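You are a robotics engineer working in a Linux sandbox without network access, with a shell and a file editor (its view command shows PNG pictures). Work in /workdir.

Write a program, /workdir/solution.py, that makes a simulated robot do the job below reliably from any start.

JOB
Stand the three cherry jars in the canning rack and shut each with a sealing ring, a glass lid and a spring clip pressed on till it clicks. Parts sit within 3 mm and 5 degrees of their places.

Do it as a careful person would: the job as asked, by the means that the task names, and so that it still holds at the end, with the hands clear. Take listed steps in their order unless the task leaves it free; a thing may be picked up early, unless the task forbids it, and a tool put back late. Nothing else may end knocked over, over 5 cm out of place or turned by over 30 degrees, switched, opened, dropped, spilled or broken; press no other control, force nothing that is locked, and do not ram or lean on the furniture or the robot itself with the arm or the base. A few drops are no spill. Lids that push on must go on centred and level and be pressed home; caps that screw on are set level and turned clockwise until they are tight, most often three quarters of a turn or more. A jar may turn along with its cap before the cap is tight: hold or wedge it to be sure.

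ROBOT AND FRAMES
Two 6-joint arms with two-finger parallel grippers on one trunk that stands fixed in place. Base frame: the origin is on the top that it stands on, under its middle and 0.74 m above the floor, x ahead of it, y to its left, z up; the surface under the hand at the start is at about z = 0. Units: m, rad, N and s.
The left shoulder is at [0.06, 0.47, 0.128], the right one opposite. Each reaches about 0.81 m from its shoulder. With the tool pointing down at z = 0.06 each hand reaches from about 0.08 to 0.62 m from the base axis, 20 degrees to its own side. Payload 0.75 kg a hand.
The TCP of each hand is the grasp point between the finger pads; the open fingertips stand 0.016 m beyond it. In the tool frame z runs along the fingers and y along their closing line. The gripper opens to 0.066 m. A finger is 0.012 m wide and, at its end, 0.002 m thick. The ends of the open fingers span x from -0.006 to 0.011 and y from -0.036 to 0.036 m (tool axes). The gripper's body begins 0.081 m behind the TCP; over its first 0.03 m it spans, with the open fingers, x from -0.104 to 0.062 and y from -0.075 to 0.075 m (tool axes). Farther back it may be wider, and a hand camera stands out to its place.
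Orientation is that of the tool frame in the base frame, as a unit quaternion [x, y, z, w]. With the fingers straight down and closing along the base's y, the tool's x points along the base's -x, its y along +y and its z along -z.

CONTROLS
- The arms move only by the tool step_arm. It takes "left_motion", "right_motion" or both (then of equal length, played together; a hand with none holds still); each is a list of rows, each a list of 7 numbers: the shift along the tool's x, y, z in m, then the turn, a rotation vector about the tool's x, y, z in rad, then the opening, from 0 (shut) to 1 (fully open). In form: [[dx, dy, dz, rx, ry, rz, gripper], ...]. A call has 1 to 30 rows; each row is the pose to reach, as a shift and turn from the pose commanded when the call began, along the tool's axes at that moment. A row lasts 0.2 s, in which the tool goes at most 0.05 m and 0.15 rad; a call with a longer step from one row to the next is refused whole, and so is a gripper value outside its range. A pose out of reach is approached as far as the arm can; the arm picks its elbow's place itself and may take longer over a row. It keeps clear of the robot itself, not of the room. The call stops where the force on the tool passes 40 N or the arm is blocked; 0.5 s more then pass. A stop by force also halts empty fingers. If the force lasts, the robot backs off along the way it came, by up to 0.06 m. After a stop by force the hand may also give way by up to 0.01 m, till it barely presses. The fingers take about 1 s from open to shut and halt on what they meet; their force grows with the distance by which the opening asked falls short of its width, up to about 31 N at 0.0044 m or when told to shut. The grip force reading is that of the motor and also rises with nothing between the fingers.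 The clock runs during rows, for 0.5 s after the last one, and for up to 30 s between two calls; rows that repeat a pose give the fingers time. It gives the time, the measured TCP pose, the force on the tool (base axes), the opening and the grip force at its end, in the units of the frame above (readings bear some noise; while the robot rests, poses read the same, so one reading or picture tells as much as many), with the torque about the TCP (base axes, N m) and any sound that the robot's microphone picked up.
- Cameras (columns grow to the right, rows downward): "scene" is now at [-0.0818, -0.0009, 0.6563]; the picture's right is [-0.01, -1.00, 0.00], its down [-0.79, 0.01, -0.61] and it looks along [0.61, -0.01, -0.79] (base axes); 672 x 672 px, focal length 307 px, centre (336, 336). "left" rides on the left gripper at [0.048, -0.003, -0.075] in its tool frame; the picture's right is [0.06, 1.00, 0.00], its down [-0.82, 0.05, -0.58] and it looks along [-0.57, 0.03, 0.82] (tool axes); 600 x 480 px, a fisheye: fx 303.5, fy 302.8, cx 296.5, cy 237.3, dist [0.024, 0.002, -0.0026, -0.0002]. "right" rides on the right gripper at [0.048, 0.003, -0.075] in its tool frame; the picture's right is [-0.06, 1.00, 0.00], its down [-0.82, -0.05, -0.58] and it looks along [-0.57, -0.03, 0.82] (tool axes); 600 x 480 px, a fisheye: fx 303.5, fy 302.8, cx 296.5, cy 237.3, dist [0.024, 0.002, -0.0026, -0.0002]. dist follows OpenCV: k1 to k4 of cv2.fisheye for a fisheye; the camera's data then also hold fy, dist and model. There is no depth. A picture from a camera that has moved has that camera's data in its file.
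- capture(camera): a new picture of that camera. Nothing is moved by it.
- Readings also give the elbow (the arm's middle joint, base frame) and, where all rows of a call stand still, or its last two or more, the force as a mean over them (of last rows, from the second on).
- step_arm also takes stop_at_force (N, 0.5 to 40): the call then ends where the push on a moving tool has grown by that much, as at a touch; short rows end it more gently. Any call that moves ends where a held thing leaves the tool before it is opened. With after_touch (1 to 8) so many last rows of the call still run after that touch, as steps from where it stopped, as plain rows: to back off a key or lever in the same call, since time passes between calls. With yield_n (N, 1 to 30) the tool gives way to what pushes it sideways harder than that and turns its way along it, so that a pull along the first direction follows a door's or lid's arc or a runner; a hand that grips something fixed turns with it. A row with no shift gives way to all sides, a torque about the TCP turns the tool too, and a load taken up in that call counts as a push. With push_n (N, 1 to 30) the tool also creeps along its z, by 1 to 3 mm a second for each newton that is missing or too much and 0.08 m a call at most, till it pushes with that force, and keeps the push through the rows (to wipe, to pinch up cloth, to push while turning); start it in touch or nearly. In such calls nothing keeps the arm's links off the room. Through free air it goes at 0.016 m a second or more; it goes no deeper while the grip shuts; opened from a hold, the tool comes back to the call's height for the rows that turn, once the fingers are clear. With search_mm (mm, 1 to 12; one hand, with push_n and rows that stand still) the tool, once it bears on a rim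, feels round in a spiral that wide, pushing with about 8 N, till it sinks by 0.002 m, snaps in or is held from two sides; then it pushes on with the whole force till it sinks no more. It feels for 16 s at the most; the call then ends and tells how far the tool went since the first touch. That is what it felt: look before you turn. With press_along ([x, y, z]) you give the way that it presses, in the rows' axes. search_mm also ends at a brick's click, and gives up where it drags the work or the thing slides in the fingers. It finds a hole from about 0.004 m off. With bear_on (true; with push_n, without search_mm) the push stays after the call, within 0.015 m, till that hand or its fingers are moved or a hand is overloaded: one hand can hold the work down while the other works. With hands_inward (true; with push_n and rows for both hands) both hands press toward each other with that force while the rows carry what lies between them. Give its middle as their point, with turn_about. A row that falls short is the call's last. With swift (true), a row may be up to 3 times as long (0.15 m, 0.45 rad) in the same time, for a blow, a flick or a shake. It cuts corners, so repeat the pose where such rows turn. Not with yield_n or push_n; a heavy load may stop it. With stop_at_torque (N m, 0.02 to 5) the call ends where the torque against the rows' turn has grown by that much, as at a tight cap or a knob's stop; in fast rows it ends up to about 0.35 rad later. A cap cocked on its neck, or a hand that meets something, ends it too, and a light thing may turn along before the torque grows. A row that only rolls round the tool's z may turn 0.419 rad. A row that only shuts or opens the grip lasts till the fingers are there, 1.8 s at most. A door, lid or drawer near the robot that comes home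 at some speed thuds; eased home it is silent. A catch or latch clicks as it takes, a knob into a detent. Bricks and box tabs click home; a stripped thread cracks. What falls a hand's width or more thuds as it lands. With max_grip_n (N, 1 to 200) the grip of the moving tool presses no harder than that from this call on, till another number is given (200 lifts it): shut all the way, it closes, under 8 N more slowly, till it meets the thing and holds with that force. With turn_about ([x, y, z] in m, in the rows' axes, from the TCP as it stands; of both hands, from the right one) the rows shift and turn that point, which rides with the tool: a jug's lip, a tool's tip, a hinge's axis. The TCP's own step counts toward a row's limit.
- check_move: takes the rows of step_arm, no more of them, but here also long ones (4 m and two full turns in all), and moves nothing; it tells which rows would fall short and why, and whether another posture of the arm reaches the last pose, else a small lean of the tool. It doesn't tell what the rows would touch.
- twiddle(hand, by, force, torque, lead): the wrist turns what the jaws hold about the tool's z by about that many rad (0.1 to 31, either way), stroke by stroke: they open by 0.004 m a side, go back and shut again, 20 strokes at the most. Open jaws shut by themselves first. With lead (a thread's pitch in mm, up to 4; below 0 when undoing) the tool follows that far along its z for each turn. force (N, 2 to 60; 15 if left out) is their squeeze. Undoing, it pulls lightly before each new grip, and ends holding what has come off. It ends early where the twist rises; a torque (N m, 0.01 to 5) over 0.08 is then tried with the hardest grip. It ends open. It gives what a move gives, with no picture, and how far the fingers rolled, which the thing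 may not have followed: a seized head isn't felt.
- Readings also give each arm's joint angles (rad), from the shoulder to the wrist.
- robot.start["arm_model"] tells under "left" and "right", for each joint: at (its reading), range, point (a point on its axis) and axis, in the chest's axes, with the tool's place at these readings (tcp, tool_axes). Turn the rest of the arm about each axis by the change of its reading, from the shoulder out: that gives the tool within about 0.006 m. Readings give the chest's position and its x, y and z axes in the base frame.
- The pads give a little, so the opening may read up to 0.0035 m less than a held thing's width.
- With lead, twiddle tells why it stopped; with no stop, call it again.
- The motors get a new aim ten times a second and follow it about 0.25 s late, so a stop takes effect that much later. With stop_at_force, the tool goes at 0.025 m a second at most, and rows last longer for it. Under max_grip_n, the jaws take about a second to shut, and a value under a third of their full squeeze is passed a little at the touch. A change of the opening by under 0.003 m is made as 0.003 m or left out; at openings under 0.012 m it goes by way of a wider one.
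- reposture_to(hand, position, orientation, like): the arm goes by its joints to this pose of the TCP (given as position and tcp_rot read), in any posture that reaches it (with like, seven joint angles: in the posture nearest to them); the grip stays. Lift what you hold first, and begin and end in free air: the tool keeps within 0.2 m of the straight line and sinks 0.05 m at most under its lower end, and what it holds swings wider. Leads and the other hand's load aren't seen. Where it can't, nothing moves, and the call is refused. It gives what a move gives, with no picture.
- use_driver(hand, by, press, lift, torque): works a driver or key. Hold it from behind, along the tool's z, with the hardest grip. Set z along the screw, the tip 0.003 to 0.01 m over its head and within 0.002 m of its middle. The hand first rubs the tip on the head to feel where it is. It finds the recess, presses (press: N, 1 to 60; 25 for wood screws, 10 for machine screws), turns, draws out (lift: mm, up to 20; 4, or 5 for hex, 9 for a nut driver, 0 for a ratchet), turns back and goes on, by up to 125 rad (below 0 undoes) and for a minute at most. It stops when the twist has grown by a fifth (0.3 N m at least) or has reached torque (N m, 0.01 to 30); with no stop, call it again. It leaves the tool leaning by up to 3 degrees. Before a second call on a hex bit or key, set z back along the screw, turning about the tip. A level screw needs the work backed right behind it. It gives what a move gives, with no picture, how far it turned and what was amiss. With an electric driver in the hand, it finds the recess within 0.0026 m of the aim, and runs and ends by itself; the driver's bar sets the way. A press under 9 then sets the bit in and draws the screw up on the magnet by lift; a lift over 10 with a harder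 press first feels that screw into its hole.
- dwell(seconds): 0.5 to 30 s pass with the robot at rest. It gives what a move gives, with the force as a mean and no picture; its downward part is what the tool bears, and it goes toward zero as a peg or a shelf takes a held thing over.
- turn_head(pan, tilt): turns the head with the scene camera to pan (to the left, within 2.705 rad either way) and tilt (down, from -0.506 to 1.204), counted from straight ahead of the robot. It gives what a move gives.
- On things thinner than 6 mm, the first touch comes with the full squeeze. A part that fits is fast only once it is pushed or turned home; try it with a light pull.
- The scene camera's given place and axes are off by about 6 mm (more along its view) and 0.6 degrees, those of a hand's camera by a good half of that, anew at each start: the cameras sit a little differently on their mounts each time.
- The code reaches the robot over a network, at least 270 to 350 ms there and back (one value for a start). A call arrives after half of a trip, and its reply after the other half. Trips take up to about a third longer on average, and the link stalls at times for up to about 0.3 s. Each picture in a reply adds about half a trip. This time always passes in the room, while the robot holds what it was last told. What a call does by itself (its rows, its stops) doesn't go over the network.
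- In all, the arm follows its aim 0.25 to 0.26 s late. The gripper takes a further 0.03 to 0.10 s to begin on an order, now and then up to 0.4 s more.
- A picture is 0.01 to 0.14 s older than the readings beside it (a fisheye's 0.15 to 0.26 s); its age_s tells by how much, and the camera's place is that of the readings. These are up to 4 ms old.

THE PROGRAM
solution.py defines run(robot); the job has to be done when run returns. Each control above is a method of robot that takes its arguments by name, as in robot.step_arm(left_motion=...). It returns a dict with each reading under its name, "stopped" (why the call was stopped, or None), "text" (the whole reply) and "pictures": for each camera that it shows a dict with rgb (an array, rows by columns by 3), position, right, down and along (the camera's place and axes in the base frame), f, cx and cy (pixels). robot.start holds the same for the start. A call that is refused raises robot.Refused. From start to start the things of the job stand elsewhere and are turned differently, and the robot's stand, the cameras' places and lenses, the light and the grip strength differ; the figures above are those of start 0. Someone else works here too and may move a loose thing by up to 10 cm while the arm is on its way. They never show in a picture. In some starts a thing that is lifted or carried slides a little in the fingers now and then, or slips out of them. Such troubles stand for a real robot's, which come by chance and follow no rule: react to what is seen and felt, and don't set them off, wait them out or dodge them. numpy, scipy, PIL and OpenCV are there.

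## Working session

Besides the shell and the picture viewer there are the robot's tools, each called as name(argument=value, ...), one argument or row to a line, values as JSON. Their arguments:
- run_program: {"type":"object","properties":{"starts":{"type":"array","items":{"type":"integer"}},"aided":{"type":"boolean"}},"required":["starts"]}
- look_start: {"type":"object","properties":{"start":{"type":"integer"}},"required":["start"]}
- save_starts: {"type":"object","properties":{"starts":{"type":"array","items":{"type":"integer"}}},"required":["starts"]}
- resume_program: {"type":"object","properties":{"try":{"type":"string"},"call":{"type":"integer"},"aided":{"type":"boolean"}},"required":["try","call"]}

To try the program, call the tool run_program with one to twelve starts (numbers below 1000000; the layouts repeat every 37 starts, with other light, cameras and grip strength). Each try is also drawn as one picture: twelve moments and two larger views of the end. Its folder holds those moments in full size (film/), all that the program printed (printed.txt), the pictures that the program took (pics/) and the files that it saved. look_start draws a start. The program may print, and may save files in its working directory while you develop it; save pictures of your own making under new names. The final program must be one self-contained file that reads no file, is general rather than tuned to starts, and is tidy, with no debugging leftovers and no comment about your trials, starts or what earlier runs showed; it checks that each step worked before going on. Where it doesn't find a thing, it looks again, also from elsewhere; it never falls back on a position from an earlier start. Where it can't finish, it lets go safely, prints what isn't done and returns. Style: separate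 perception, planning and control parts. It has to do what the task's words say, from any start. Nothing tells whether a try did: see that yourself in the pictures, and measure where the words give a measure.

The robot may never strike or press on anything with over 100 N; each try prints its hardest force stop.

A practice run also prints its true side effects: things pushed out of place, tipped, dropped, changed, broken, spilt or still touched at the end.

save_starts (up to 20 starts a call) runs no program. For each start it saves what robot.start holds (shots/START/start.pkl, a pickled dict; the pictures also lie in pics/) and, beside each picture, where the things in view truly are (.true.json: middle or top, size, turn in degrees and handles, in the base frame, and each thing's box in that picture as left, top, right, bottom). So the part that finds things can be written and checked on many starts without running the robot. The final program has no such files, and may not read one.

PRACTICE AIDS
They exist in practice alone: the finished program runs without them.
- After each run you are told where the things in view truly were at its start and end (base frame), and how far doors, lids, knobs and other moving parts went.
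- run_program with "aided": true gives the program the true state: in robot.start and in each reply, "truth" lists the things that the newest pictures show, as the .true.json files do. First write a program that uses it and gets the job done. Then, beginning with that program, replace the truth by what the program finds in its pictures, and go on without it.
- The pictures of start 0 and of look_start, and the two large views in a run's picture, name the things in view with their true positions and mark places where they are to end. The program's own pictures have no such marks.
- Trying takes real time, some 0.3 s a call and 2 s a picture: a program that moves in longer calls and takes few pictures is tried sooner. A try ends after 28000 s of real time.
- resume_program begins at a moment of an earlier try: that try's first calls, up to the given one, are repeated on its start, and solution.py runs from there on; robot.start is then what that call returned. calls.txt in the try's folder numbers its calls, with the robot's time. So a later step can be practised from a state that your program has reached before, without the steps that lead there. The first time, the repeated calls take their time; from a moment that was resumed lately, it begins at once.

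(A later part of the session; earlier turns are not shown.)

```bash
cd /workdir; cat dev/src/30_calibration* dev/src/40_finding*
```

```text
# =====================================================================================
# Perception
# =====================================================================================

def brightness(view):
    return np.log(view.rgb.mean(2) + 8)


def find_holes(view, centre):
    """Pixels of the round dark holes on the rack's plate around centre."""
    plan = Plan.around(centre, 0.16, 0.0007)
    grey = plan.draw(view, brightness(view), PLATE_TOP)
    smooth = plan.blur(grey, 0.0012)
    around = np.min([np.roll(smooth, tuple(np.rint(step[:2] * 0.0053 / plan.step).astype(int)), (0, 1))
                     for step in spokes(12)], 0)
    spots = plan.peaks(plan.blur(grey, 0.003) - plan.blur(grey, 0.001), 0.002, 0.02)
    cells = np.rint((spots[:, :2] - plan.low) / plan.step).astype(int)
    spots = spots[(around - smooth)[cells[:, 1], cells[:, 0]] > 0.12]
    return view.project(np.c_[spots[:, :2], np.full(len(spots), PLATE_TOP)])


def align_holes(seen, rack, reach, swing, zoom):
    """Move points seen on the plate so that most of them lie on the rack's holes."""
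    plan = Plan.around((0, 0), 0.26, 0.001)
    gaps = cKDTree(HOLES[:, :2]).query(plan.xy, distance_upper_bound=0.008)[0]
    reward = np.exp(-(gaps / 0.0025) ** 2)
    local = apply(inv(rack), seen)
    shifts = Plan.around((0, 0), reach, 0.002).xy.reshape(-1, 1, 2)
    best, moved = -1.0, None
    for angle, scale in itertools.product(np.arange(-swing, swing + 0.01, 0.025),
                                          np.arange(1 - zoom, 1.01 + zoom, 0.03)):
        trials = scale * (local @ turn(2, angle))[:, :2] + shifts
        cells = np.clip(np.rint((trials - plan.low) / plan.step).astype(int), 0, len(reward) - 1)
        scores = reward[cells[..., 1], cells[..., 0]].sum(1)
        if scores.max() > best:
            best, moved = scores.max(), trials[scores.argmax()]
    return moved


def match_holes(view, rack, reach, swing=0.0, zoom=0.0):
    """Which holes a view shows, their pixels and the camera pose that they imply; or None."""
    pixels = find_holes(view, rack[:3, 3])
    if len(pixels) < 12:
        return None
    holes, tree = apply(rack, HOLES), cKDTree(HOLES[:, :2])
    local = align_holes(view.on_level(pixels, PLATE_TOP), rack, reach, swing, zoom)
    trial = copy.copy(view)
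    for gate in (0.004, 0.003, 0.002, 0.001):
        gaps, index = tree.query(local)
        good = gaps < gate
        if good.sum() < 12:
            return None
        fit = least_squares(
            lambda step: (view.project(holes[index[good]], trial.camera @ small_pose(step))
                          - pixels[good]).ravel(), np.zeros(6), loss="soft_l1", f_scale=0.4)
        trial.camera = trial.camera @ small_pose(fit.x)
        local = apply(inv(rack), trial.on_level(pixels, PLATE_TOP))[:, :2]
    if good.sum() < 0.55 * len(pixels) or fit.fun.std() > 0.5:
        return None
    return index[good], pixels[good], trial.camera


def locate_rack(view, rack):
    """The rack's pose, near the given one, as its holes show it in a view; or None."""
    level = flat_pose(*rack[:2, 3], 0.0, bearing(rack[:, 0]))
    match = match_holes(view, level, 0.008, 0.025) or match_holes(view, level, 0.04, 0.125)
    if match is None:
        return None
    index, pixels, _ = match
    spread = np.array([0.05, 0.05, 0.001, 0.002, 0.002, 0.2])
    weight = np.sqrt(Calibration.HOLES_PER_VIEW / len(index)) / Calibration.PIXEL_NOISE
    fit = least_squares(lambda step: np.r_[step, weight * (view.project(
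        apply(level @ small_pose(step * spread), HOLES[index])) - pixels).ravel()], np.zeros(6))
    return level @ small_pose(fit.x * spread)


def align_views(views, rack):
    """Correct the cameras of views that show the rack, so that all show it at this pose."""
    for view in views:
        if view.rack is not None:
            view.camera, view.rack = rack @ inv(view.rack) @ view.camera, rack


def slopes(function, at, steps):
    """A function's value and its derivatives by finite differences."""
    value = function(at)
    return value, np.transpose([(function(at + step) - value) / step.sum() for step in np.diag(steps)])


class Calibration:
    """Fits both arms' errors and the rack's place to the holes that the hand cameras saw."""

    PIXEL_NOISE = 0.25
    HOLES_PER_VIEW = 12

    def __init__(self, models, rack):
        self.models = models
        self.place = np.array([rack[0, 3], rack[1, 3], bearing(rack[:, 0])])
        self.first_place = self.place.copy()
        self.sightings = []
        size = len(ArmModel.SPREAD)
        self.columns = {side: np.r_[k * size:(k + 1) * size, 2 * size:2 * size + 3]
                        for k, side in enumerate(SIDES)}
        self.spread = np.r_[ArmModel.SPREAD, ArmModel.SPREAD, 0.01, 0.01, 0.1]
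        self.information = np.diag(self.spread ** -2)

    @property
    def rack(self):
        return flat_pose(*self.place[:2], 0.0, self.place[2])

    def _linearise(self, side, q, view, index):
        """Where holes should show, how that depends on the unknowns, and the view's weight."""
        model, errors = self.models[side], self.models[side].errors

        def pixels(unknowns):
            model.set_errors(unknowns[:-3])
            rack = flat_pose(*unknowns[-3:-1], 0.0, unknowns[-1])
            return view.project(apply(rack, HOLES[index]), model.camera(q)).ravel()

        value, slope = slopes(pixels, np.r_[errors, self.place], np.full(len(errors) + 3, 1e-5))
        model.set_errors(errors)
        full = np.zeros((len(value), len(self.spread)))
        full[:, self.columns[side]] = slope
        return value, full, self.HOLES_PER_VIEW / len(index) / self.PIXEL_NOISE ** 2

    def add(self, side, q, view, index, pixels):
        """Take in one view and refit; returns the worst view's misfit in pixels."""
        self.sightings.append((side, q, view, index, pixels))
        for _ in range(3):
            offsets = np.concatenate([self.models[s].errors for s in SIDES]
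                                     + [self.place - self.first_place])
            self.information, pull, misfits = np.diag(self.spread ** -2), offsets / self.spread ** 2, []
            for *sighting, seen in self.sightings:
                value, slope, weight = self._linearise(*sighting)
                self.information = self.information + weight * slope.T @ slope
                pull = pull + weight * slope.T @ (value - seen.ravel())
                misfits.append(np.sqrt(np.mean((value - seen.ravel()) ** 2)))
            offsets = offsets - np.linalg.solve(self.information, pull)
            for s in SIDES:
                self.models[s].set_errors(offsets[self.columns[s][:-3]])
            self.place = self.first_place + offsets[-3:]
        return max(misfits)

    def gain(self, side, q, view):
        """How much a view from these joint angles would tell."""
        _, slope, weight = self._linearise(side, q, view, np.arange(0, len(HOLES), 5))
        return np.linalg.slogdet(self.information + weight * slope.T @ slope)[1]


# Things are found by their colours and by the directions of their edges.

def tints(rgb):
    """Red against green, blue against green, and green, all as logarithms."""
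    red, green, blue = np.moveaxis(np.log(rgb + 8), -1, 0)
    return red - green, blue - green, green


def ramp(value, none, full):
    return np.clip((value - none) / (full - none), 0, 1)


def colour(red=(-9, 9), blue=(-9, 9), green=(0, 9)):
    """A test of how well colours lie within these ranges of tint."""
    def test(rgb):
        return np.prod([ramp(tint, low - soft, low + soft) * ramp(tint, high + soft, high - soft)
                        for tint, (low, high), soft in zip(tints(rgb), (red, blue, green), (0.04, 0.04, 0.2))], 0)
    return test


def levelled(cosine, sine):
    """A field of doubled angles whose length is near one on clear lines and near zero elsewhere."""
    strength = np.hypot(cosine, sine)
    floor = 8 * np.median(strength[strength > 0]) + 1e-9 if strength.any() else 1.0
    return np.dstack([cosine, sine]) / (cv2.dilate(strength, np.ones((3, 3), np.uint8)) + floor)[..., None]


def edges(rgb):
    smooth = np.atleast_3d(cv2.GaussianBlur(rgb, (0, 0), 0.8))
    dy, dx = np.gradient(smooth, axis=(0, 1))
    return levelled((dx * dx - dy * dy).sum(2), 2 * (dx * dy).sum(2))


def orange_edges(rgb):
    return edges(rgb[..., 0] - rgb[..., 1])


def bright_lines(rgb):
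    dy, dx = np.gradient(cv2.GaussianBlur(np.sqrt(rgb @ np.float32([0.2, 0.1, 0.7])), (0, 0), 0.8))
    (dxy, dxx), dyy = np.gradient(dx), np.gradient(dy, axis=0)
    cosine, sine = (dyy - dxx) / 2, -dxy
    bend = np.hypot(cosine, sine)
    crest = np.maximum(bend - (dxx + dyy) / 2 - 0.3 * np.hypot(dx, dy), 0) ** 2 / (bend + 1e-9)
    return levelled(cosine * crest, sine * crest)


def agreement(field, across):
    """How well a field says that there is a line square to these unit vectors."""
    x, y = across[..., 0], across[..., 1]
    return field[..., 0] * (x * x - y * y) + field[..., 1] * 2 * x * y


def variety(agreements, across):
    """Near one where the lines that are found run all ways, and nil where they run alike, as on any straight edge."""
    weights, doubled = np.maximum(agreements, 1e-3) ** 2, (across[..., 0] + 1j * across[..., 1]) ** 2
    return np.sqrt(np.maximum(0, 1 - np.abs((weights * doubled).sum(-1) / weights.sum(-1)) ** 2))


def circle(radius, height, facing=0, centre=(0.0, 0.0, 0.0), count=36):
    """Marks on an edge, each a point, a direction and the side from which alone it shows."""
    out = spokes(count)
    return np.stack([centre + radius * out + height * Z, np.cross(Z, out), facing * out], 1)


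def polyline(corners, spacing, facing=(0.0, 0.0, 0.0)):
    marks = []
    for start, end in zip(np.array(corners), np.array(corners[1:])):
        count = max(1, round(norm(end - start) / spacing))
        marks += [(start + (k + 0.5) / count * (end - start), unit(end - start), facing) for k in range(count)]
    return np.array(marks)


def rectangle(half, height, spacing, centre=(0.0, 0.0, 0.0)):
    signs = [(1, 1, 1), (-1, 1, 1), (-1, -1, 1), (1, -1, 1), (1, 1, 1)]
    return polyline(np.multiply(signs, (*half, height)) + centre, spacing)


def rounds(height, *radii):
    return np.concatenate([circle(radius, height, count=18)[:, 0] for radius in radii])


def frames(half, height, *margins):
    return np.concatenate([rectangle(np.add(half, margin), height, 0.02)[:, 0] for margin in margins])


@dataclass
class Look:
    """What a thing looks like, how it usually rests, and how far it may be from resting so."""
    lines: callable
    marks: np.ndarray
    paint: callable = None
    inside: np.ndarray = None
    outside: np.ndarray = None
    rest: np.ndarray = None
    yaws: np.ndarray = (0.0,)
    rise: float = 0.0
    tilt: float = 0.0
    spin: float = 0.15
    painted: float = 1.0  # how much its colour tells
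    outline: bool = False  # whether it is round, and marked as it shows from the side of its x


def board_look(half, more_marks, yaws):
    return Look(edges, np.concatenate([rectangle(half, BOARD_TOP, 0.012)] + more_marks),
                colour(red=(0.1, 0.6), blue=(-9, -0.12)),
                frames(half, BOARD_TOP, -0.01, -0.03), frames(half, BOARD_TOP, 0.012, 0.025),
                pose(), rad(np.arange(0, yaws, 5)))


RED = colour(red=(0.42, 9), blue=(-0.24, 9))
ORANGE = colour(red=(0.55, 9), blue=(-9, -0.22))
TAB = [(RING_OUTER, TAB_HALF, 0.002), (TAB_END, TAB_HALF, 0.002),
       (TAB_END, -TAB_HALF, 0.002), (RING_OUTER, -TAB_HALF, 0.002)]
LEAFLET_FACE = np.array([(0, 1, 0), (0, -1, 0), (1, -1, 1), (1, 1, 1), (0, 1, 0)]) * (
    LEAFLET_DEPTH, LEAFLET_HALF, LEAFLET_HEIGHT)
LOOKS = {
    "rack": Look(edges, np.concatenate([circle(RACK_RADIUS, PLATE_TOP, -1, count=60)]
                                       + [circle(0.031, CUP_TOP - PLATE_TOP, 0, cup) for cup in CUPS]),
                 colour(red=(-0.07, 0.13), blue=(-0.14, 0.06), green=(4.0, 9)),
                 rounds(PLATE_TOP, 0.03, 0.09, 0.105), rounds(PLATE_TOP, 0.13, 0.14),
                 pose(), rad(np.arange(0, 120, 5))),
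    "ring board": board_look(RING_BOARD, [circle(0.022, PEG_SEAT + 0.002, 0, peg, 12) for peg in PEGS], 360),
    "clip board": board_look(CLIP_BOARD, [rectangle(BLOCK_HALF, BLOCK_TOP, 0.012, k * BLOCK_PITCH * X)
                                          for k in (-1, 0, 1)], 180),
    "pot": Look(edges, np.r_[circle(POT_RADIUS, POT_HEIGHT, count=72), circle(POT_RADIUS, 0.003, 1, count=72)],
                colour(red=(-9, -0.06), blue=(0.02, 9)), rounds(0.0, 0.06, 0.11), None, pose(), spin=0.0),
    "leaflet": Look(edges, polyline(LEAFLET_FACE, 0.015), colour(red=(-0.04, 0.15), green=(4.6, 9)),
                    polyline(LEAFLET_FACE[:2] + (0.015, 0, 0.02), 0.015)[:, 0],
                    polyline(LEAFLET_FACE[[3, 0, 1, 2]] * (0.6, 1.25, 0) - 0.02 * X, 0.015)[:, 0], pose(), rad(np.arange(-45, 46, 3))),
    "jar": Look(edges, np.r_[circle(0.0203, JAR_HEIGHT), circle(0.0274, 0.0647), circle(0.0278, JAR_FLANGE)],
                RED, np.r_[rounds(0.066, 0.014), rounds(0.04, 0.012), rounds(0.015, 0.012)], rounds(0.066, 0.04), pose()),
    "ring": Look(orange_edges, np.r_[circle(RING_OUTER, 0.0, 1), circle(RING_OUTER, RING_HEIGHT, -1),
                                     circle(RING_INNER, RING_HEIGHT, 1), circle(RING_INNER, 0.001, -1),
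                                     polyline(TAB, 0.0015)],
                 ORANGE, np.r_[rounds(0.002, 0.026), [(0.034, y, 0.002) for y in (-0.002, 0, 0, 0.002)]],
                 rounds(0.002, 0.017), pose(0.012 * Z), rad(np.arange(0, 360, 20)), 0.012, 0.12),
    "lid": Look(edges, np.r_[circle(0.0277, 0.0175), circle(0.022, 0.0185), circle(0.0278, 0.0085, 1)],
                colour(red=(-9, 0.1), green=(3.7, 9)), rounds(0.018, 0.025), None,
                pose(0.004 * Z), (0.0,), 0.006, 0.25),
    "clip": Look(bright_lines, np.concatenate([polyline(CLIP_LINE + side * CLIP_HALF * Y, 0.0025, side * Y)
                                               for side in (-1, 1)]),
                 rest=pose(0.012 * Z, turn(0, np.pi / 2)), yaws=rad(np.arange(0, 360, 10)), rise=0.006, tilt=0.25),
}
# The same parts as they look from any side.
WHOLE_LOOKS = {
    "jar": Look(edges, np.concatenate([LOOKS["jar"].marks, circle(0.0274, 0.0095, 1), circle(0.027, 0.002, 1)] + [
        polyline([(0.004, y, 0.011), (0.004, y, 0.061)], 0.0025) for y in (-0.027, 0.027)]),
        RED, np.r_[rounds(0.055, 0.012), rounds(0.04, 0.012), rounds(0.02, 0.012)], rise=0.003, tilt=0.1, painted=0.5, outline=True),
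    "ring": LOOKS["ring"],
    "lid": Look(edges, np.r_[LOOKS["lid"].marks[:72], circle(0.0278, 0.0095), circle(0.017, 0.0005, count=18)],
                LOOKS["lid"].paint, LOOKS["lid"].inside, rise=0.003, tilt=0.1, painted=0.3),
    "clip": Look(edges, np.concatenate(
        [polyline(CLIP_LINE + side * CLIP_HALF * Y, 0.0025) for side in (-1, 1)]
        + [polyline([(x, -CLIP_HALF, z), (x, CLIP_HALF, z)], 0.0025)
           for x, z in ((-0.03, 0.0012), (-0.008, 0.014), (0.008, 0.014), (0.03, 0.0012))]), rise=0.003, tilt=0.1),
}


LIES = {"jar": [turn(0, 0), turn(0, np.pi / 2)], "ring": [turn(0, 0)], "lid": [turn(0, 0), turn(0, np.pi)],
        "clip": [turn(0, 0), turn(0, np.pi / 2), turn(0, np.pi)]}


def at_rest(thing):
    """Whether a thing is about the usual way up."""
    usual = thing.frame[2, :3] @ LOOKS[thing.kind].rest[2, :3]
    return (abs(usual) if thing.kind == "clip" else usual) > np.cos(rad(20))


def look_of(thing):
    return LOOKS[thing.kind] if at_rest(thing) else WHOLE_LOOKS[thing.kind]


def middle(thing):
    """The middle of what shows of a thing."""
    return apply(thing.frame, look_of(thing).marks[:, 0].mean(0))


def field_of(view, feature):
    """A feature of a view's picture, which is nil where the view is not clear."""
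    if feature not in view.fields:
        view.fields[feature] = (np.atleast_3d(feature(view.rgb)) * view.clear[..., None]).squeeze()
    return view.fields[feature]


def scan(look, rest, view, plan, count):
    """The places on a plan that most resemble a thing at rest, as (score, frame)."""
    marks = np.c_[apply(rest, look.marks[:, 0]), look.marks[:, 1] @ rest[:3, :3].T]
    marks = marks[(look.marks[:, 2] @ rest[2, :3] > -0.5) & (np.abs(marks[:, 5]) < 0.1)]
    patches = [(apply(rest, points), sign * 0.5 / len(points))
               for points, sign in ((look.inside, 1), (look.outside, -1)) if points is not None]
    points = np.concatenate([marks[:, :3]] + [patch for patch, _ in patches])
    shares = np.concatenate([np.zeros(len(marks))] + [np.full(len(patch), share) for patch, share in patches])
    tiers = ndimage.label(np.bincount(np.rint(points[:, 2] / 0.004).astype(int)))[0][
        np.rint(points[:, 2] / 0.004).astype(int)]
    size = int(np.hypot(*points[:, :2].T).max() / plan.step) + 2
    rows, columns = plan.xy.shape[:2]
    wider = Plan(plan.low - size * plan.step, plan.xy[-1, -1] + (size + 0.5) * plan.step, plan.step)
    scores = np.zeros((len(look.yaws), rows, columns), np.float32)
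    for tier in np.unique(tiers):
        chosen = tiers == tier
        pixels = view.project(wider.points(points[chosen, 2].mean()))
        rgb, clear = sample(view.rgb, pixels), sample(view.clear, pixels)
        layers = np.dstack([look.lines(rgb), look.paint(rgb) if look.paint else clear]).astype(np.float32)
        layers = cv2.GaussianBlur(layers * cv2.erode(clear, None)[..., None], (0, 0), 1.0)
        for score, yaw in zip(scores, look.yaws):
            doubled = 2 * (bearing(marks[:, 3:].T) + yaw + np.pi / 2)
            weights = np.c_[np.pad(1.5 * heading(doubled)[:, :2] / len(marks), ((0, len(points) - len(marks)), (0, 0))), shares]
            cells = np.rint(points @ turn(2, yaw).T / plan.step).astype(int)[chosen] + size
            kernel = np.zeros((2 * size + 1, 2 * size + 1, 3), np.float32)
            np.add.at(kernel, (cells[:, 1], cells[:, 0]), weights[chosen])
            for k in np.flatnonzero(kernel.any((0, 1))):
                score += cv2.filter2D(layers[..., k], -1, kernel[..., k])[size:-size, size:-size]
    found = []
    for x, y, score in plan.peaks(scores.max(0), 0.012, 0.05)[:count]:
        column, row = np.rint((np.array([x, y]) - plan.low) / plan.step).astype(int)
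        found.append((score, flat_pose(x, y, 0.0, look.yaws[scores[:, row, column].argmax()]) @ rest))
    return found


def as_marked(look, frames, eye):
    """The same poses of a thing, a round one being turned about its axis to face the eye."""
    if not look.outline:
        return frames
    local = ((eye - frames[..., :3, 3])[..., None, :] @ frames[..., :3, :3])[..., 0, :]
    return frames @ pose(0 * local, turn(2, bearing(local.T)))


def shown_marks(look, frame, view):
    """Marks that face a view: points, pixels, unit vectors across them, and pixels per metre of shift."""
    frame = as_marked(look, frame, view.eye)
    points = apply(frame, look.marks[:, 0])
    along, facing = (look.marks[:, k] @ frame[:3, :3].T for k in (1, 2))
    towards = (facing * (view.eye - points)).sum(1)
    shown = towards >= min(0.0, np.median(towards))
    points, along = points[shown], along[shown]
    pixels = view.project(points + 1e-4 * np.r_[[0 * X], np.eye(3)][:, None])
    flow = (pixels[1:] - pixels[0]) / 1e-4
    across = unit(np.einsum("knp,nk->np", flow, along)[:, ::-1] * (1, -1))
    return points, pixels[0], across, np.einsum("knp,np->nk", flow, across)


def fit(look, seed, views, spread, reach, pivot):
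    """Draw a thing's marks onto the lines that the views show within reach of them.

    It may shift along and turn about the axes of pivot, by about the six numbers of spread.
    """
    state, frame = np.zeros(6), seed
    for width in np.geomspace(reach, 0.0003, 12):
        stiffness, pull = np.eye(6), -state
        for view in views:
            points, pixels, across, gains = shown_marks(look, frame, view)
            sigma = max(0.9, width * np.median(norm(gains, axis=1)))
            offsets = np.linspace(-2.2, 2.2, 2 * int(3 * sigma) + 3) * sigma
            field = sample(field_of(view, look.lines), pixels[:, None] + offsets[:, None] * across[:, None])
            votes = np.maximum(agreement(field, across[:, None]), 0) ** 3 * np.exp(-(offsets / sigma) ** 2 / 2)
            total = votes.sum(1) + 1e-9
            trust = total / (total + 0.15) * 30 / len(look.marks) / sigma ** 2
            slope = np.c_[gains @ pivot[:3, :3], np.cross(points - pivot[:3, 3], gains) @ pivot[:3, :3]] * spread
            stiffness = stiffness + (slope.T * trust) @ slope
            pull = pull + (slope.T * trust) @ (1.3 * votes @ offsets / total)
        state = state + np.linalg.solve(stiffness, pull)
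        frame = pivot @ small_pose(state * spread) @ inv(pivot) @ seed
    return frame


def likeness(look, frame, view):
    """How well a view shows a thing at this place, and what share of it the view takes in."""
    _, pixels, across, _ = shown_marks(look, frame, view)
    seen = sample(view.clear, pixels[None]).sum()
    field = sample(field_of(view, look.lines), pixels[:, None] + np.array([[-0.5], [0.5]]) * across[:, None])
    agreements = agreement(field, across[:, None]).max(1)
    score = agreements.sum() / (seen + 5) * (variety(agreements, across) if look.tilt else 1.0)
    if look.paint:
        inside = view.project(apply(frame, look.inside))[None]
        clear = sample(view.clear, inside)
        score *= ramp((look.paint(sample(view.rgb, inside)) * clear).sum() / (clear.sum() + 0.1), 0.04, 0.3)
    return score, seen / len(pixels)


def rating(look, frame, views):
    scores, shares = np.transpose([likeness(look, frame, view) for view in views])
    return float(scores @ shares / (shares.sum() + 0.05))


def blind_to(view, pixels):
    """A view in which the lines at and beside the marked pixels don't count."""
    view = copy.copy(view)
    view.clear, view.fields = view.clear * (1 - cv2.dilate(pixels.astype(np.uint8), np.ones((5, 5), np.uint8))), {}
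    return view


def veiled(ring, views):
    """How much of a ring is dimmed by glass over it."""
    points = apply(ring.frame, 0.0258 * spokes(48) + RING_HEIGHT * Z)
    return 1 - np.median([ORANGE(sample(view.rgb, view.project(points)[None])).mean() for view in views])


def best_views(views, point, count):
    """The views that show a point best."""
    def price(view):
        patch = view.project(point + 0.02 * spokes(8))[None]
        return norm(view.eye - point) ** 2 / (view.eye[2] - point[2]) / (sample(view.clear, patch).mean() + 1e-3)
    return [view for view in sorted(views, key=price)[:count] if 0 < price(view) < 2.5]


def place(thing, views, shift, tries=1):
    """A thing put where it fits the views best, within about shift of where it is taken to be."""
    look = look_of(thing)
    spread = np.array([shift, shift, look.rise, look.tilt, look.tilt, look.spin])
    return best_fit(thing, look, views, spread, pose(middle(thing)), tries)


def best_fit(thing, look, views, spread, pivot, tries):
    draws = np.random.default_rng(0).normal(size=(tries, 6)) * spread * (np.arange(tries) > 0)[:, None]
    seeds = [pivot @ small_pose(draw) @ inv(pivot) @ thing.frame for draw in draws]
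    options = [fit(look, seed, views, spread, 0.002 + spread[0] / 4, pivot) for seed in seeds]
    return max((Thing(thing.kind, frame, rating(look, frame, views)) for frame in options), key=by_score)


def by_score(thing):
    return thing.score


def place_held(thing, views, tool):
    """A thing between the fingers, which can have slid along them or swung about their closing line."""
    look = LOOKS["clip"] if thing.kind == "clip" and at_rest(thing) else WHOLE_LOOKS[thing.kind]
    return best_fit(thing, look, views, np.array([0.002, 0.0004, 0.002, 0.01, 0.06, 0.02]), tool @ pose(TIP), 9)


def place_under_ring(jar, view):
    """A jar that shows past a ring held over it."""
    return place(jar, [blind_to(view, cv2.dilate(ORANGE(view.rgb).astype(np.float32), None) > 0.5)], 0.001, 3)


def find(kind, views, plans, count):
    """Things of a kind that show in the views, each view being searched over its plan; best first."""
    look, seeds, found = LOOKS[kind], [], []
    rests = [shifted(look.rest, rise * Z) for rise in {-look.rise * 0.7, look.rise * 0.7}]
    hints = sorted((hint for view, plan in zip(views, plans) for rest in rests
                    for hint in scan(look, rest, view, plan, count + 2)), key=lambda hint: -hint[0])
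    for _, seed in hints:
        if len(seeds) < 4 * count + 2 and all(norm((seed - other)[:2, 3]) > 0.008 for other in seeds):
            seeds.append(seed)
            good = best_views(views, seed[:3, 3], 3)
            found += [place(Thing(kind, seed), good, plans[0].step * 2, 5 if look.tilt else 2)] if good else []
    return distinct(found)


def distinct(found):
    """The best of the things found at each place, best first."""
    things = []
    for thing in sorted(found, key=by_score, reverse=True):
        if all(norm(middle(thing) - middle(other)) > 0.03 for other in things):
            things.append(thing)
    return things
```

```bash
cd /workdir; cat dev/src/45_fallen* dev/src/50_planning*
```

```text
# A thing that has fallen can lie anyhow, so its pose is bred from random guesses.

class Ground:
    """The distance to the table and to the known things on it, over a plan."""

    STEP = 0.005

    def __init__(self, world, plan, without):
        self.low = np.r_[plan.low - 0.06, -0.02]
        lines = map(np.arange, self.low, np.r_[plan.xy[-1, -1] + 0.06, 0.2], [self.STEP] * 3)
        points = np.stack(np.meshgrid(*lines, indexing="ij"), -1)
        centre, reach = points.mean((0, 1, 2)), norm(points[-1, -1, -1] - self.low) / 2
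        self.distances = points[..., 2]
        for shape in world.shapes(without):
            if shape.distance(centre) < reach:
                self.distances = np.minimum(self.distances, shape.distance(points))
        for hollow in world.hollows():
            self.distances = np.maximum(self.distances, -hollow.distance(points))

    def gaps(self, kind, frames):
        """How far a thing at each of these poses floats (or, below zero, sinks in)."""
        cells = (spread_out(frames, np.r_[HULLS[kind], [HULLS[kind].mean(0)]]) - self.low) / self.STEP
        return ndimage.map_coordinates(self.distances, np.moveaxis(cells, -1, 0), order=1, mode="nearest").min(-1)

    def doubt(self, kind, frames):
        """A price for floating, for sinking in, and for standing higher on end than a thing tends to."""
        hull = HULLS[kind] - HULLS[kind].mean(0)
        stature, usual = (-(axes[:, 2, :3] @ hull.T).min(1) for axes in (frames, np.array(LIES[kind])))
        return 0.15 * ramp(np.abs(self.gaps(kind, frames)), 0.002, 0.014) + 0.1 * ramp(stature - usual.max(), 0.004, 0.014)


def spread_out(frames, points):
    """The same points in each of many frames."""
    return points @ frames[:, :3, :3].transpose(0, 2, 1) + frames[:, None, :3, 3]


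def resemblance(look, frames, view, blur):
    """A quick and tolerant measure of how well a view shows a thing at each of many poses."""
    marks, frames = look.marks[np.linspace(0, len(look.marks) - 1, 40).astype(int)], as_marked(look, frames, view.eye)
    sigma = max(1.0, blur * view.focal[0] / np.median(norm(frames[:, :3, 3] - view.eye, axis=1)))
    field = cv2.GaussianBlur(field_of(view, look.lines), (0, 0), sigma) * sigma
    field /= np.maximum(1.0, norm(field, axis=2, keepdims=True))
    pixels, ahead = (view.project(spread_out(frames, marks[:, 0] + step * marks[:, 1])) for step in (0.0, 0.001))
    along = unit(ahead - pixels)
    agreements = -agreement(sample(field, pixels), along)
    scores = agreements.mean(1) * variety(agreements, along)
    if look.paint:
        paint = cv2.GaussianBlur(field_of(view, look.paint), (0, 0), sigma / 2)
        scores += look.painted * sample(paint, view.project(spread_out(frames, look.inside))).mean(1)
    return scores


def random_poses(kind, plan, count, ground, random):
    """Poses in which a thing touches the ground: half of them turned anyhow, half as it tends to lie."""
    lies = np.array(LIES[kind])[random.integers(len(LIES[kind]), size=count // 2)]
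    axes = np.r_[turn(2, random.uniform(0, 2 * np.pi, len(lies))) @ lies,
                 Rotation.from_quat(random.normal(size=(len(lies), 4))).as_matrix()]
    places = random.uniform(np.r_[plan.low, 0.0], np.r_[plan.xy[-1, -1], 0.13], (len(axes), 3))
    frames = pose(places - axes @ HULLS[kind].mean(0), axes)
    for _ in range(4):
        frames[:, 2, 3] -= ground.gaps(kind, frames)
    return frames


def fittest(frames, scores, centre, count):
    """The best poses, but only some from each neighbourhood and only two that are alike."""
    order, taken, chosen = np.argsort(-scores)[:40 * count], Counter(), []
    cells = np.rint(spread_out(frames[order], centre[None])[:, 0] / 0.025)
    for k, cell, axis in zip(order, map(tuple, cells), map(tuple, np.rint(2 * frames[order, :3, 2]))):
        if taken[cell] < count / 8 and taken[cell, axis] < 2 + count / 60 and len(chosen) < count:
            taken.update([cell, (cell, axis)])
            chosen.append(k)
    return frames[chosen]


def unexplained(view, known):
    """A view in which lines and colours count for little where known things account for them."""
    view, marked = copy.copy(view), np.zeros(view.clear.shape, np.float32)
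    for thing in known:
        marks = look_of(thing).marks
        dashes = apply(thing.frame, marks[:, None, 0] + marks[:, None, 1] * [[-0.003], [0.003]])
        if norm(thing.position - view.eye) < 0.6:
            cv2.polylines(marked, np.rint(view.project(dashes)).astype(np.int32), False, 1.0, 3)
    view.fields = {feature: field_of(view, feature) * (1 - 0.8 * marked[..., None]) for feature in (edges, orange_edges)}
    return view


def find_fallen(kind, views, plan, world, without=None):
    """Things of a kind that lie anyhow on a plan, among or upon the known things; best first."""
    look, centre, ground = WHOLE_LOOKS[kind], HULLS[kind].mean(0), Ground(world, plan, without)
    views = [unexplained(view, world.things(without) + [Thing(*item) for item in world.furniture.items()]) for view in views]
    random = np.random.default_rng(len(views))

    def merit(frames, blur):
        return np.concatenate([np.mean([resemblance(look, part, view, blur) for view in views], 0) - ground.doubt(kind, part)
                               for part in np.array_split(frames, len(frames) // 20000 + 1)])

    frames = random_poses(kind, plan, 60000, ground, random)
    frames = fittest(frames, merit(frames, 0.004), centre, 300)
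    for blur, count in np.geomspace((0.004, 240), (0.0012, 40), 8):
        steps = random.normal(size=(30, len(frames), 6)) * (1, 1, 1, 45, 45, 45) * blur * random.lognormal(-0.4, 0.8, (30, len(frames), 1))
        steps[0] = 0.0
        steps = steps.reshape(-1, 6)
        moves = pose(centre) @ pose(steps[:, :3], Rotation.from_rotvec(steps[:, 3:]).as_matrix()) @ pose(-centre)
        brood = frames @ moves.reshape(30, -1, 4, 4)
        scores = merit(brood.reshape(-1, 4, 4), blur).reshape(30, -1)
        frames = fittest(brood[scores.argmax(0), np.arange(len(frames))], scores.max(0), centre, int(count))
    found = []
    for frame in frames:
        thing = best_fit(Thing(kind, frame), look, views, np.array([0.003] * 3 + [0.15] * 3), frame @ pose(centre), 1)
        thing.score -= ground.doubt(kind, thing.frame[None])[0]
        if kind == "ring" and thing.frame[2, 2] < 0:
            thing.frame = thing.frame @ pose(RING_HEIGHT * Z, turn(0, np.pi))
        found.append(thing)
    return distinct(found)


# =====================================================================================
# Planning
# =====================================================================================

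@dataclass
class Box:
    frame: np.ndarray
    half: tuple

    def distance(self, points):
        beyond = np.abs((points - self.frame[:3, 3]) @ self.frame[:3, :3]) - self.half
        return norm(np.maximum(beyond, 0), axis=-1) + np.minimum(beyond.max(-1), 0)


@dataclass
class Drum:
    """A cylinder about the z axis of a frame."""
    frame: np.ndarray
    radius: float
    bottom: float
    top: float

    def distance(self, points):
        local = (points - self.frame[:3, 3]) @ self.frame[:3, :3]
        out = np.hypot(local[..., 0], local[..., 1]) - self.radius
        up = np.maximum(local[..., 2] - self.top, self.bottom - local[..., 2])
        return np.hypot(np.maximum(out, 0), np.maximum(up, 0)) + np.minimum(np.maximum(out, up), 0)


@dataclass
class Rod:
    start: np.ndarray
    end: np.ndarray
    radius: float

    def distance(self, points):
        along, offset = self.end - self.start, points - self.start
        share = np.clip((offset * along).sum(-1) / (along * along).sum(-1), 0, 1)
        return norm(offset - share[..., None] * along, axis=-1) - self.radius


def box_points(low, high, spacing):
    """Points over the surface of a box."""
    lines = [np.linspace(a, b, int(np.ceil((b - a) / spacing)) + 1) for a, b in zip(low, high)]
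    grid = np.stack(np.meshgrid(*lines), -1).reshape(-1, 3)
    return grid[(np.isclose(grid, low) | np.isclose(grid, high)).any(1)]


def drum_points(radius, low, high):
    return np.concatenate([radius * spokes(12) + height * Z
                           for height in np.linspace(low, high, int((high - low) / 0.03) + 2)])


FINGER_TIP = 0.016
TIP = np.array([0.003, 0.0, FINGER_TIP])
FULL_OPENING = 0.066
# Cross-sections of a finger: place along the tool's z, least and greatest x, thickness.
FINGER_SECTIONS = np.array([[-0.081, -0.02, 0.02, 0.03], [-0.052, -0.028, 0.029, 0.032],
                            [-0.04, -0.023, 0.023, 0.029], [-0.02, -0.014, 0.018, 0.02],
                            [0.0, -0.008, 0.013, 0.0095], [FINGER_TIP, -0.003, 0.009, 0.003]])
HAND_BODY = np.concatenate([box_points((-0.022, -0.078, -0.098), (0.022, 0.078, -0.075), 0.025),
                            box_points((-0.118, -0.024, -0.135), (-0.04, 0.024, -0.096), 0.025),
                            box_points((0.042, -0.012, -0.092), (0.062, 0.012, -0.072), 0.02),
                            drum_points(0.04, -0.19, -0.1)])


def finger_points(width):
    points = []
    for z in (FINGER_TIP, 0.008, 0.0, -0.012, -0.026, -0.04, -0.052, -0.066):
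        low, high, thick = (np.interp(z, FINGER_SECTIONS[:, 0], FINGER_SECTIONS[:, k]) for k in (1, 2, 3))
        points += [(x, sign * (width / 2 + y), z)
                   for x in (low, high) for y in (0.0, thick) for sign in (-1, 1)]
    return np.array(points)


def hand_points(width, load=None):
    """Points over the hand and its load, and the room that each is to be given."""
    points = np.concatenate([HAND_BODY, finger_points(width)])
    room = np.interp(points[:, 2], (-0.07, FINGER_TIP), (0.007, 0.0))
    if load is None:
        return points, room
    return np.r_[points, load], np.r_[room, np.zeros(len(load))]


def robot_fixtures(shoulders):
    """The bounds of the space over the table, the head's pole and the feet of the arms."""
    shapes = [Box(pose(centre), (1.0, 1.0, 1.0)) for centre in (1.78 * X, -1.35 * X, 1.75 * Y, -1.75 * Y)]
    shapes += [Drum(pose(), 0.055, 0.0, 0.12), Rod(0.1 * Z, np.array([-0.09, 0.0, 0.6]), 0.03)]
    for shoulder in shoulders:
        foot = pose(shoulder * (1, 1, 0))
        shapes += [Drum(foot, 0.105, 0.0, 0.02), Drum(foot, 0.07, 0.0, 0.16),
                   Box(foot @ pose((-0.12, 0.0, 0.04)), (0.09, 0.06, 0.04))]
    return shapes


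def arm_shapes(model, q):
    """An arm as an obstacle for the other."""
    (elbow, wrist, _), tool = model.nominal.chain(q), model.tool(q)
    return [Rod(model.nominal.shoulder, elbow, 0.07), Rod(elbow, wrist, 0.06),
            Rod(wrist, tool[:3, 3], 0.05), Box(tool @ pose((-0.02, 0, -0.08)), (0.1, 0.09, 0.065))]


class Planner:
    """Collision checks and paths for one arm with its fingers and load as they are."""

    JOINT_MARGINS = np.array([0.12, 0.12, 0.12, 0.12, 0.12, 0.06])
    LEAST_ELBOW, LEAST_WRIST = 0.5, 0.25
    MOST_FOREARM_ROLL = 1.75
    MARGIN, LOADED_MARGIN = 0.025, 0.017
    LINK_RADIUS = 0.045
    GUARD_RADIUS = 0.122  # the robot itself keeps its hands this far from their feet
    STEPS = np.array([0.03, 0.03, 0.04, 0.08, 0.08, 0.12])
    GRID = np.array([0.025, 0.025, 0.0125])

    def __init__(self, model, obstacles, width=FULL_OPENING, load=None):
        self.model, self.obstacles = model, obstacles
        self.upright, self.most_tilt = Z, np.pi
        self.points, self.room = hand_points(width, load)
        self.bare = len(self.points) - (0 if load is None else len(load))
        foot = model.nominal.shoulder * (1, 1, 0)
        self.guard = Rod(foot, foot + 0.04 * Z, self.GUARD_RADIUS)
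        self.low = model.nominal.low + self.JOINT_MARGINS
        self.high = model.nominal.high - self.JOINT_MARGINS
        self.low[[2, 3, 4]] = self.LEAST_ELBOW, -self.MOST_FOREARM_ROLL, self.LEAST_WRIST
        self.high[3] = self.MOST_FOREARM_ROLL

    def allowed(self, q, slack=0.0):
        return np.all((q >= self.low - slack) & (q <= self.high + slack), -1)

    def clearance(self, path):
        """The least gap to anything, for each set of joint angles."""
        path = np.atleast_2d(path)
        elbow, wrist, read = self.model.nominal.chain(path)
        tools = self.model.tool(path)
        hand, as_read = (self.points @ frames[:, :3, :3].transpose(0, 2, 1) + frames[:, None, :3, 3]
                         for frames in (tools, read))
        shares = np.linspace(0, 1.05, 8)[:, None]
        forearm = elbow[:, None] + shares * (wrist - elbow)[:, None]
        upper_arm = Rod(self.model.nominal.shoulder, elbow[:, None], self.LINK_RADIUS)
        gaps = (np.minimum(hand[..., 2] + 0.002, upper_arm.distance(hand)) - self.room).min(1)
        gaps = np.minimum(gaps, self.guard.distance(as_read[:, :self.bare]).min(1))
        probes = np.concatenate([forearm, (tools[:, :3, 3] - 0.06 * tools[:, :3, 2])[:, None]], 1)
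        for shape in self.obstacles:
            distances = shape.distance(probes)
            gaps = np.minimum(gaps, distances[:, :-1].min(1) - self.LINK_RADIUS)
            near = distances[:, -1] < gaps + 0.16
            if near.any():
                gaps[near] = np.minimum(gaps[near], (shape.distance(hand[near]) - self.room).min(1))
        return gaps

    def _levelled(self, path):
        """The same places of the wrist with the hand turned so that its load tilts no more than it may."""
        if self.most_tilt >= np.pi:
            return path
        tools = self.model.tool(path)
        up = tools[:, :3, :3] @ self.upright
        excess = np.maximum(np.arccos(np.clip(up[:, 2:], -1, 1)) - self.most_tilt, 0)
        axes = Rotation.from_rotvec(np.nan_to_num(unit(np.cross(up, Z)) * excess)).as_matrix() @ tools[:, :3, :3]
        return self.model.joints(
            pose(tools[:, :3, 3] + Kinematics.HAND * (axes[:, :, 2] - tools[:, :3, 2]), axes))

    def _between(self, first, second):
        count = int(np.nan_to_num(np.abs(second - first) / self.STEPS).max()) + 2
        return self._levelled(np.linspace(first, second, count))

    def _free(self, first, second, room):
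        path = self._between(first, second)
        return (self.allowed(path[1:-1], self.JOINT_MARGINS).all() and np.abs(np.diff(path, axis=0)).max() < 0.3
                and (self.clearance(path) > room(path)).all())

    def route(self, start, goal):
        """Joint angles along a free path, which keeps less than the margin only near its ends."""
        tools, gaps = self.model.tool(np.array([start, goal])), self.clearance([start, goal])
        self.low, self.high = np.minimum(self.low, start), np.maximum(self.high, start)
        self.upright, loaded = tools[0, 2, :3], self.bare < len(self.points)
        margin = self.LOADED_MARGIN if loaded else self.MARGIN
        for growth, tilt in ((0.3, 0.02), (0.1, 0.15), (0.0, 0.35)):
            def room(path):
                away = norm(self.model.tool(path)[:, None, :3, 3] - tools[:, :3, 3], axis=2)
                return np.minimum(margin, (gaps - 0.002 + growth * np.maximum(away - 0.03, 0)).min(1))

            self.most_tilt = angle_between(self.upright, tools[1, 2, :3]) + tilt if loaded else np.pi
            far = norm(tools[1, :3, 3] - tools[0, :3, 3]) > 0.07
            for corners in itertools.chain(self._low_way(start, goal) if loaded and far else [],
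                                           self._ways(start, goal, room)):
                if all(self._free(a, b, room) for a, b in zip(corners, corners[1:])):
                    self._straighten(corners, room)
                    return np.concatenate([[start]] + [self._between(a, b)[1:] for a, b in zip(corners, corners[1:])])
        raise Trouble("there is no free way for the arm")

    def _low_way(self, start, goal):
        """Corners of the path on which a fall would do the load least harm: low, and over bare table."""
        centre = self.points[self.bare:].mean(0)
        tools = self.model.tool(self._levelled(np.linspace(start, goal, 30)))
        ends = np.array([apply(tool, centre) for tool in self.model.tool(np.array([start, goal]))])
        lines = map(np.arange, ends.min(0) - (0.125, 0.125, 0.0125), ends.max(0) + (0.13, 0.13, 0.09), self.GRID)
        places = np.r_[ends, np.stack(np.meshgrid(*lines), -1).reshape(-1, 3)]
        away = norm(places[:, None] - ends, axis=2)
        axes = tools[np.rint(29 * away[:, 0] / away.sum(1)).astype(int), :3, :3]
        q = np.r_[[start, goal], self.model.joints(pose(places - axes @ centre, axes))[2:]]
        usable = self.allowed(q, 0.05) | (np.arange(len(q)) < 2)
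        places, q = places[usable], q[usable]
        clutter = sum(ramp(shape.distance(places * (1, 1, 0) + 0.01 * Z), 0.04, 0.0) for shape in self.obstacles)
        price = 1 + places[:, 2] / 0.04 + 2 * clutter + (np.maximum(self.MARGIN - self.clearance(q), 0) / 0.0015) ** 2
        a, b = cKDTree(places / self.GRID).query_pairs(1.8, output_type="ndarray").T
        lengths = norm(places[a] - places[b], axis=1) + 0.02 * np.abs(q[a] - q[b]).sum(1)
        graph = coo_matrix(((price[a] + price[b]) * lengths + 1e-9, (a, b)), shape=(len(q), len(q)))
        onward, way = csgraph.dijkstra(graph, directed=False, indices=1, return_predecessors=True)[1], [0]
        while onward[way[-1]] >= 0:
            way.append(onward[way[-1]])
        return [list(q[way])] if way[-1] == 1 else []

    def _ways(self, start, goal, room):
        """Corners of paths to try: straight, over the top, then by way of random postures."""
        yield [start, goal]
        for lift in (0.07, 0.14, 0.22, 0.32, 0.45):
            yield [start, *self._levelled(np.array([start, goal]) + (0, -lift, 0, 0, lift / 2, 0)), goal]
        random, reached = np.random.default_rng(0), ([], [])
        for attempt in range(300):
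            end, spread = (start, goal)[attempt % 2], min(1.0, 0.1 + attempt / 100)
            stray = random.normal(size=6) * (0.5, 0.4, 0.4, 0.4, 0.4, 0.6) - (0, 0.5, 0.1, 0, -0.3, 0)
            via = end + random.uniform() ** 2 * (start + goal - 2 * end) + spread * stray
            via = self._levelled(np.clip(via, self.low, self.high)[None])[0]
            if not self.allowed(via) or self.clearance(via) <= room(via[None]):
                continue
            ahead, behind = (next((way for way in [[first]] + ways[-4:] if self._free(way[-1], via, room)), None)
                             for first, ways in zip((start, goal), reached))
            if ahead and behind:
                yield ahead + [via] + behind[::-1]
            for way, ways in zip((ahead, behind), reached):
                ways += [way + [via]] if way else []

    def _straighten(self, corners, room):
        for _, k in itertools.product(range(3), range(1, len(corners) - 1)):
            corner = self._levelled((corners[k - 1] + 6 * corners[k] + corners[k + 1])[None] / 8)[0]
            if self._free(corners[k - 1], corner, room) and self._free(corner, corners[k + 1], room):
                corners[k] = corner

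    def best(self, tools, near, margin, costs=0.0):
        """Joint angles for the cheapest of some tool poses that is in reach and clear, or None."""
        q = self.model.joints(np.array(tools))
        prices = np.where(self.allowed(q), travel(near, q) + strain(q) + costs, np.inf)
        return next((q[k] for k in np.argsort(prices)[:np.isfinite(prices).sum()]
                     if self.clearance(q[k])[0] > margin), None)

    def landing(self, tools, rise, costs=0.0, graze=0.0):
        """Of tool poses that are entered from rise away, the cheapest that cuts into nothing by over graze: (cost, index)."""
        leans = np.arccos(np.clip(-tools[:, 2, 2], -1, 1))
        prices = np.where(leans < 1.35, 0.3 * leans ** 2 + costs, np.inf)
        index = np.flatnonzero(np.isfinite(prices))
        index = index[(tools[index, 2, :3] @ self.points.T - self.room).min(1) + tools[index, 2, 3] > -0.002 - graze]
        best = (np.inf, None)
        if len(index) == 0:
            return best
        q, above = self.model.joints(tools[index]), self.model.joints((pose(rise) @ tools)[index])
        fits = self.allowed(q) & self.allowed(above) & (np.abs(above - q).max(1) < 0.7)
        prices = np.where(fits, prices[index] + strain(q), np.inf)
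        for k in np.argsort(prices):
            if prices[k] >= best[0]:
                break
            gap = self.clearance(np.linspace(q[k], above[k], 4)).min()
            if gap > -graze:
                best = min(best, (prices[k] + 60 * max(0.0, 0.005 - gap), index[k]))
        return best


def strain(q):
    """A price for postures that are stretched, twisted or near the straight wrist."""
    return (0.6 * np.maximum(0, 1.1 - q[..., 2]) + 0.05 * q[..., 3] ** 2
            + 0.5 * np.maximum(0, 0.6 - q[..., 4]) + 0.2 * np.maximum(0, np.abs(q[..., 5]) - 2.4))


def travel(first, second):
    """A rough price of moving between two sets of joint angles."""
    return np.abs(second - first) @ (0.3, 0.3, 0.2, 0.15, 0.1, 0.1)


SIGHT = unit(np.array([-0.25, 0.0, 1.0]))


def viewing_pose(model, target, distance, azimuth, slant, roll):
    """A tool pose that shows target clear of the fingers, seen slanted towards azimuth."""
    level = turn(1, -np.arctan2(SIGHT[0], SIGHT[2]))
    axes = tool_axes(azimuth, slant) @ turn(2, roll) @ level
    return pose(target - axes @ (model.mount[:3, 3] + distance * SIGHT), axes)


def plan_view(planner, q, target, distance, seen_from=(), slant=0.35, along=0 * X):
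    """Joint angles for a clear look at target: about that slanted, along a line, and unlike earlier looks."""
    options = []
    for tilt, azimuth in itertools.product((0.1, 0.35, 0.6, 0.85, 1.05), np.arange(12) * np.pi / 6):
        back = np.cos(tilt) * Z - np.sin(tilt) * heading(azimuth)
        sight = target + np.linspace(0.035, distance, 20)[:, None] * back
        hidden = sum(shape.distance(sight).min() < 0.012 for shape in planner.obstacles)
        alike = sum(max(0.0, 0.75 - angle_between(back, eye - target)) for eye in seen_from)
        cost = abs(tilt - slant) + 2.0 * hidden + 3.0 * alike - 2.0 * abs(back @ along)
        options += [(viewing_pose(planner.model, target, distance, azimuth, tilt, roll), cost)
                    for roll in np.arange(8) * np.pi / 4]
    tools, costs = zip(*options)
    return planner.best(tools, q, 0.025, np.array(costs))


def rack_viewpoints(planner, centre, count):
    """Joint angles for varied looks at the rack."""
    outward = bearing(centre - planner.model.nominal.shoulder)
    draws = np.random.default_rng(0).uniform((0.19, outward - 1.8, 0.0, -np.pi), (0.34, outward + 1.8, 0.85, np.pi), (600, 4))
    q = planner.model.joints(np.array([viewing_pose(planner.model, centre, *draw) for draw in draws]))
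    q = q[planner.allowed(q)]
    return list(q[planner.clearance(q) > 0.045][:count])


def pinch_pose(point, azimuth, lean):
    """The tool pose with the middle of the fingertips at point and a level closing line."""
    axes = tool_axes(azimuth, lean)
    return pose(point - axes @ TIP, axes)
```

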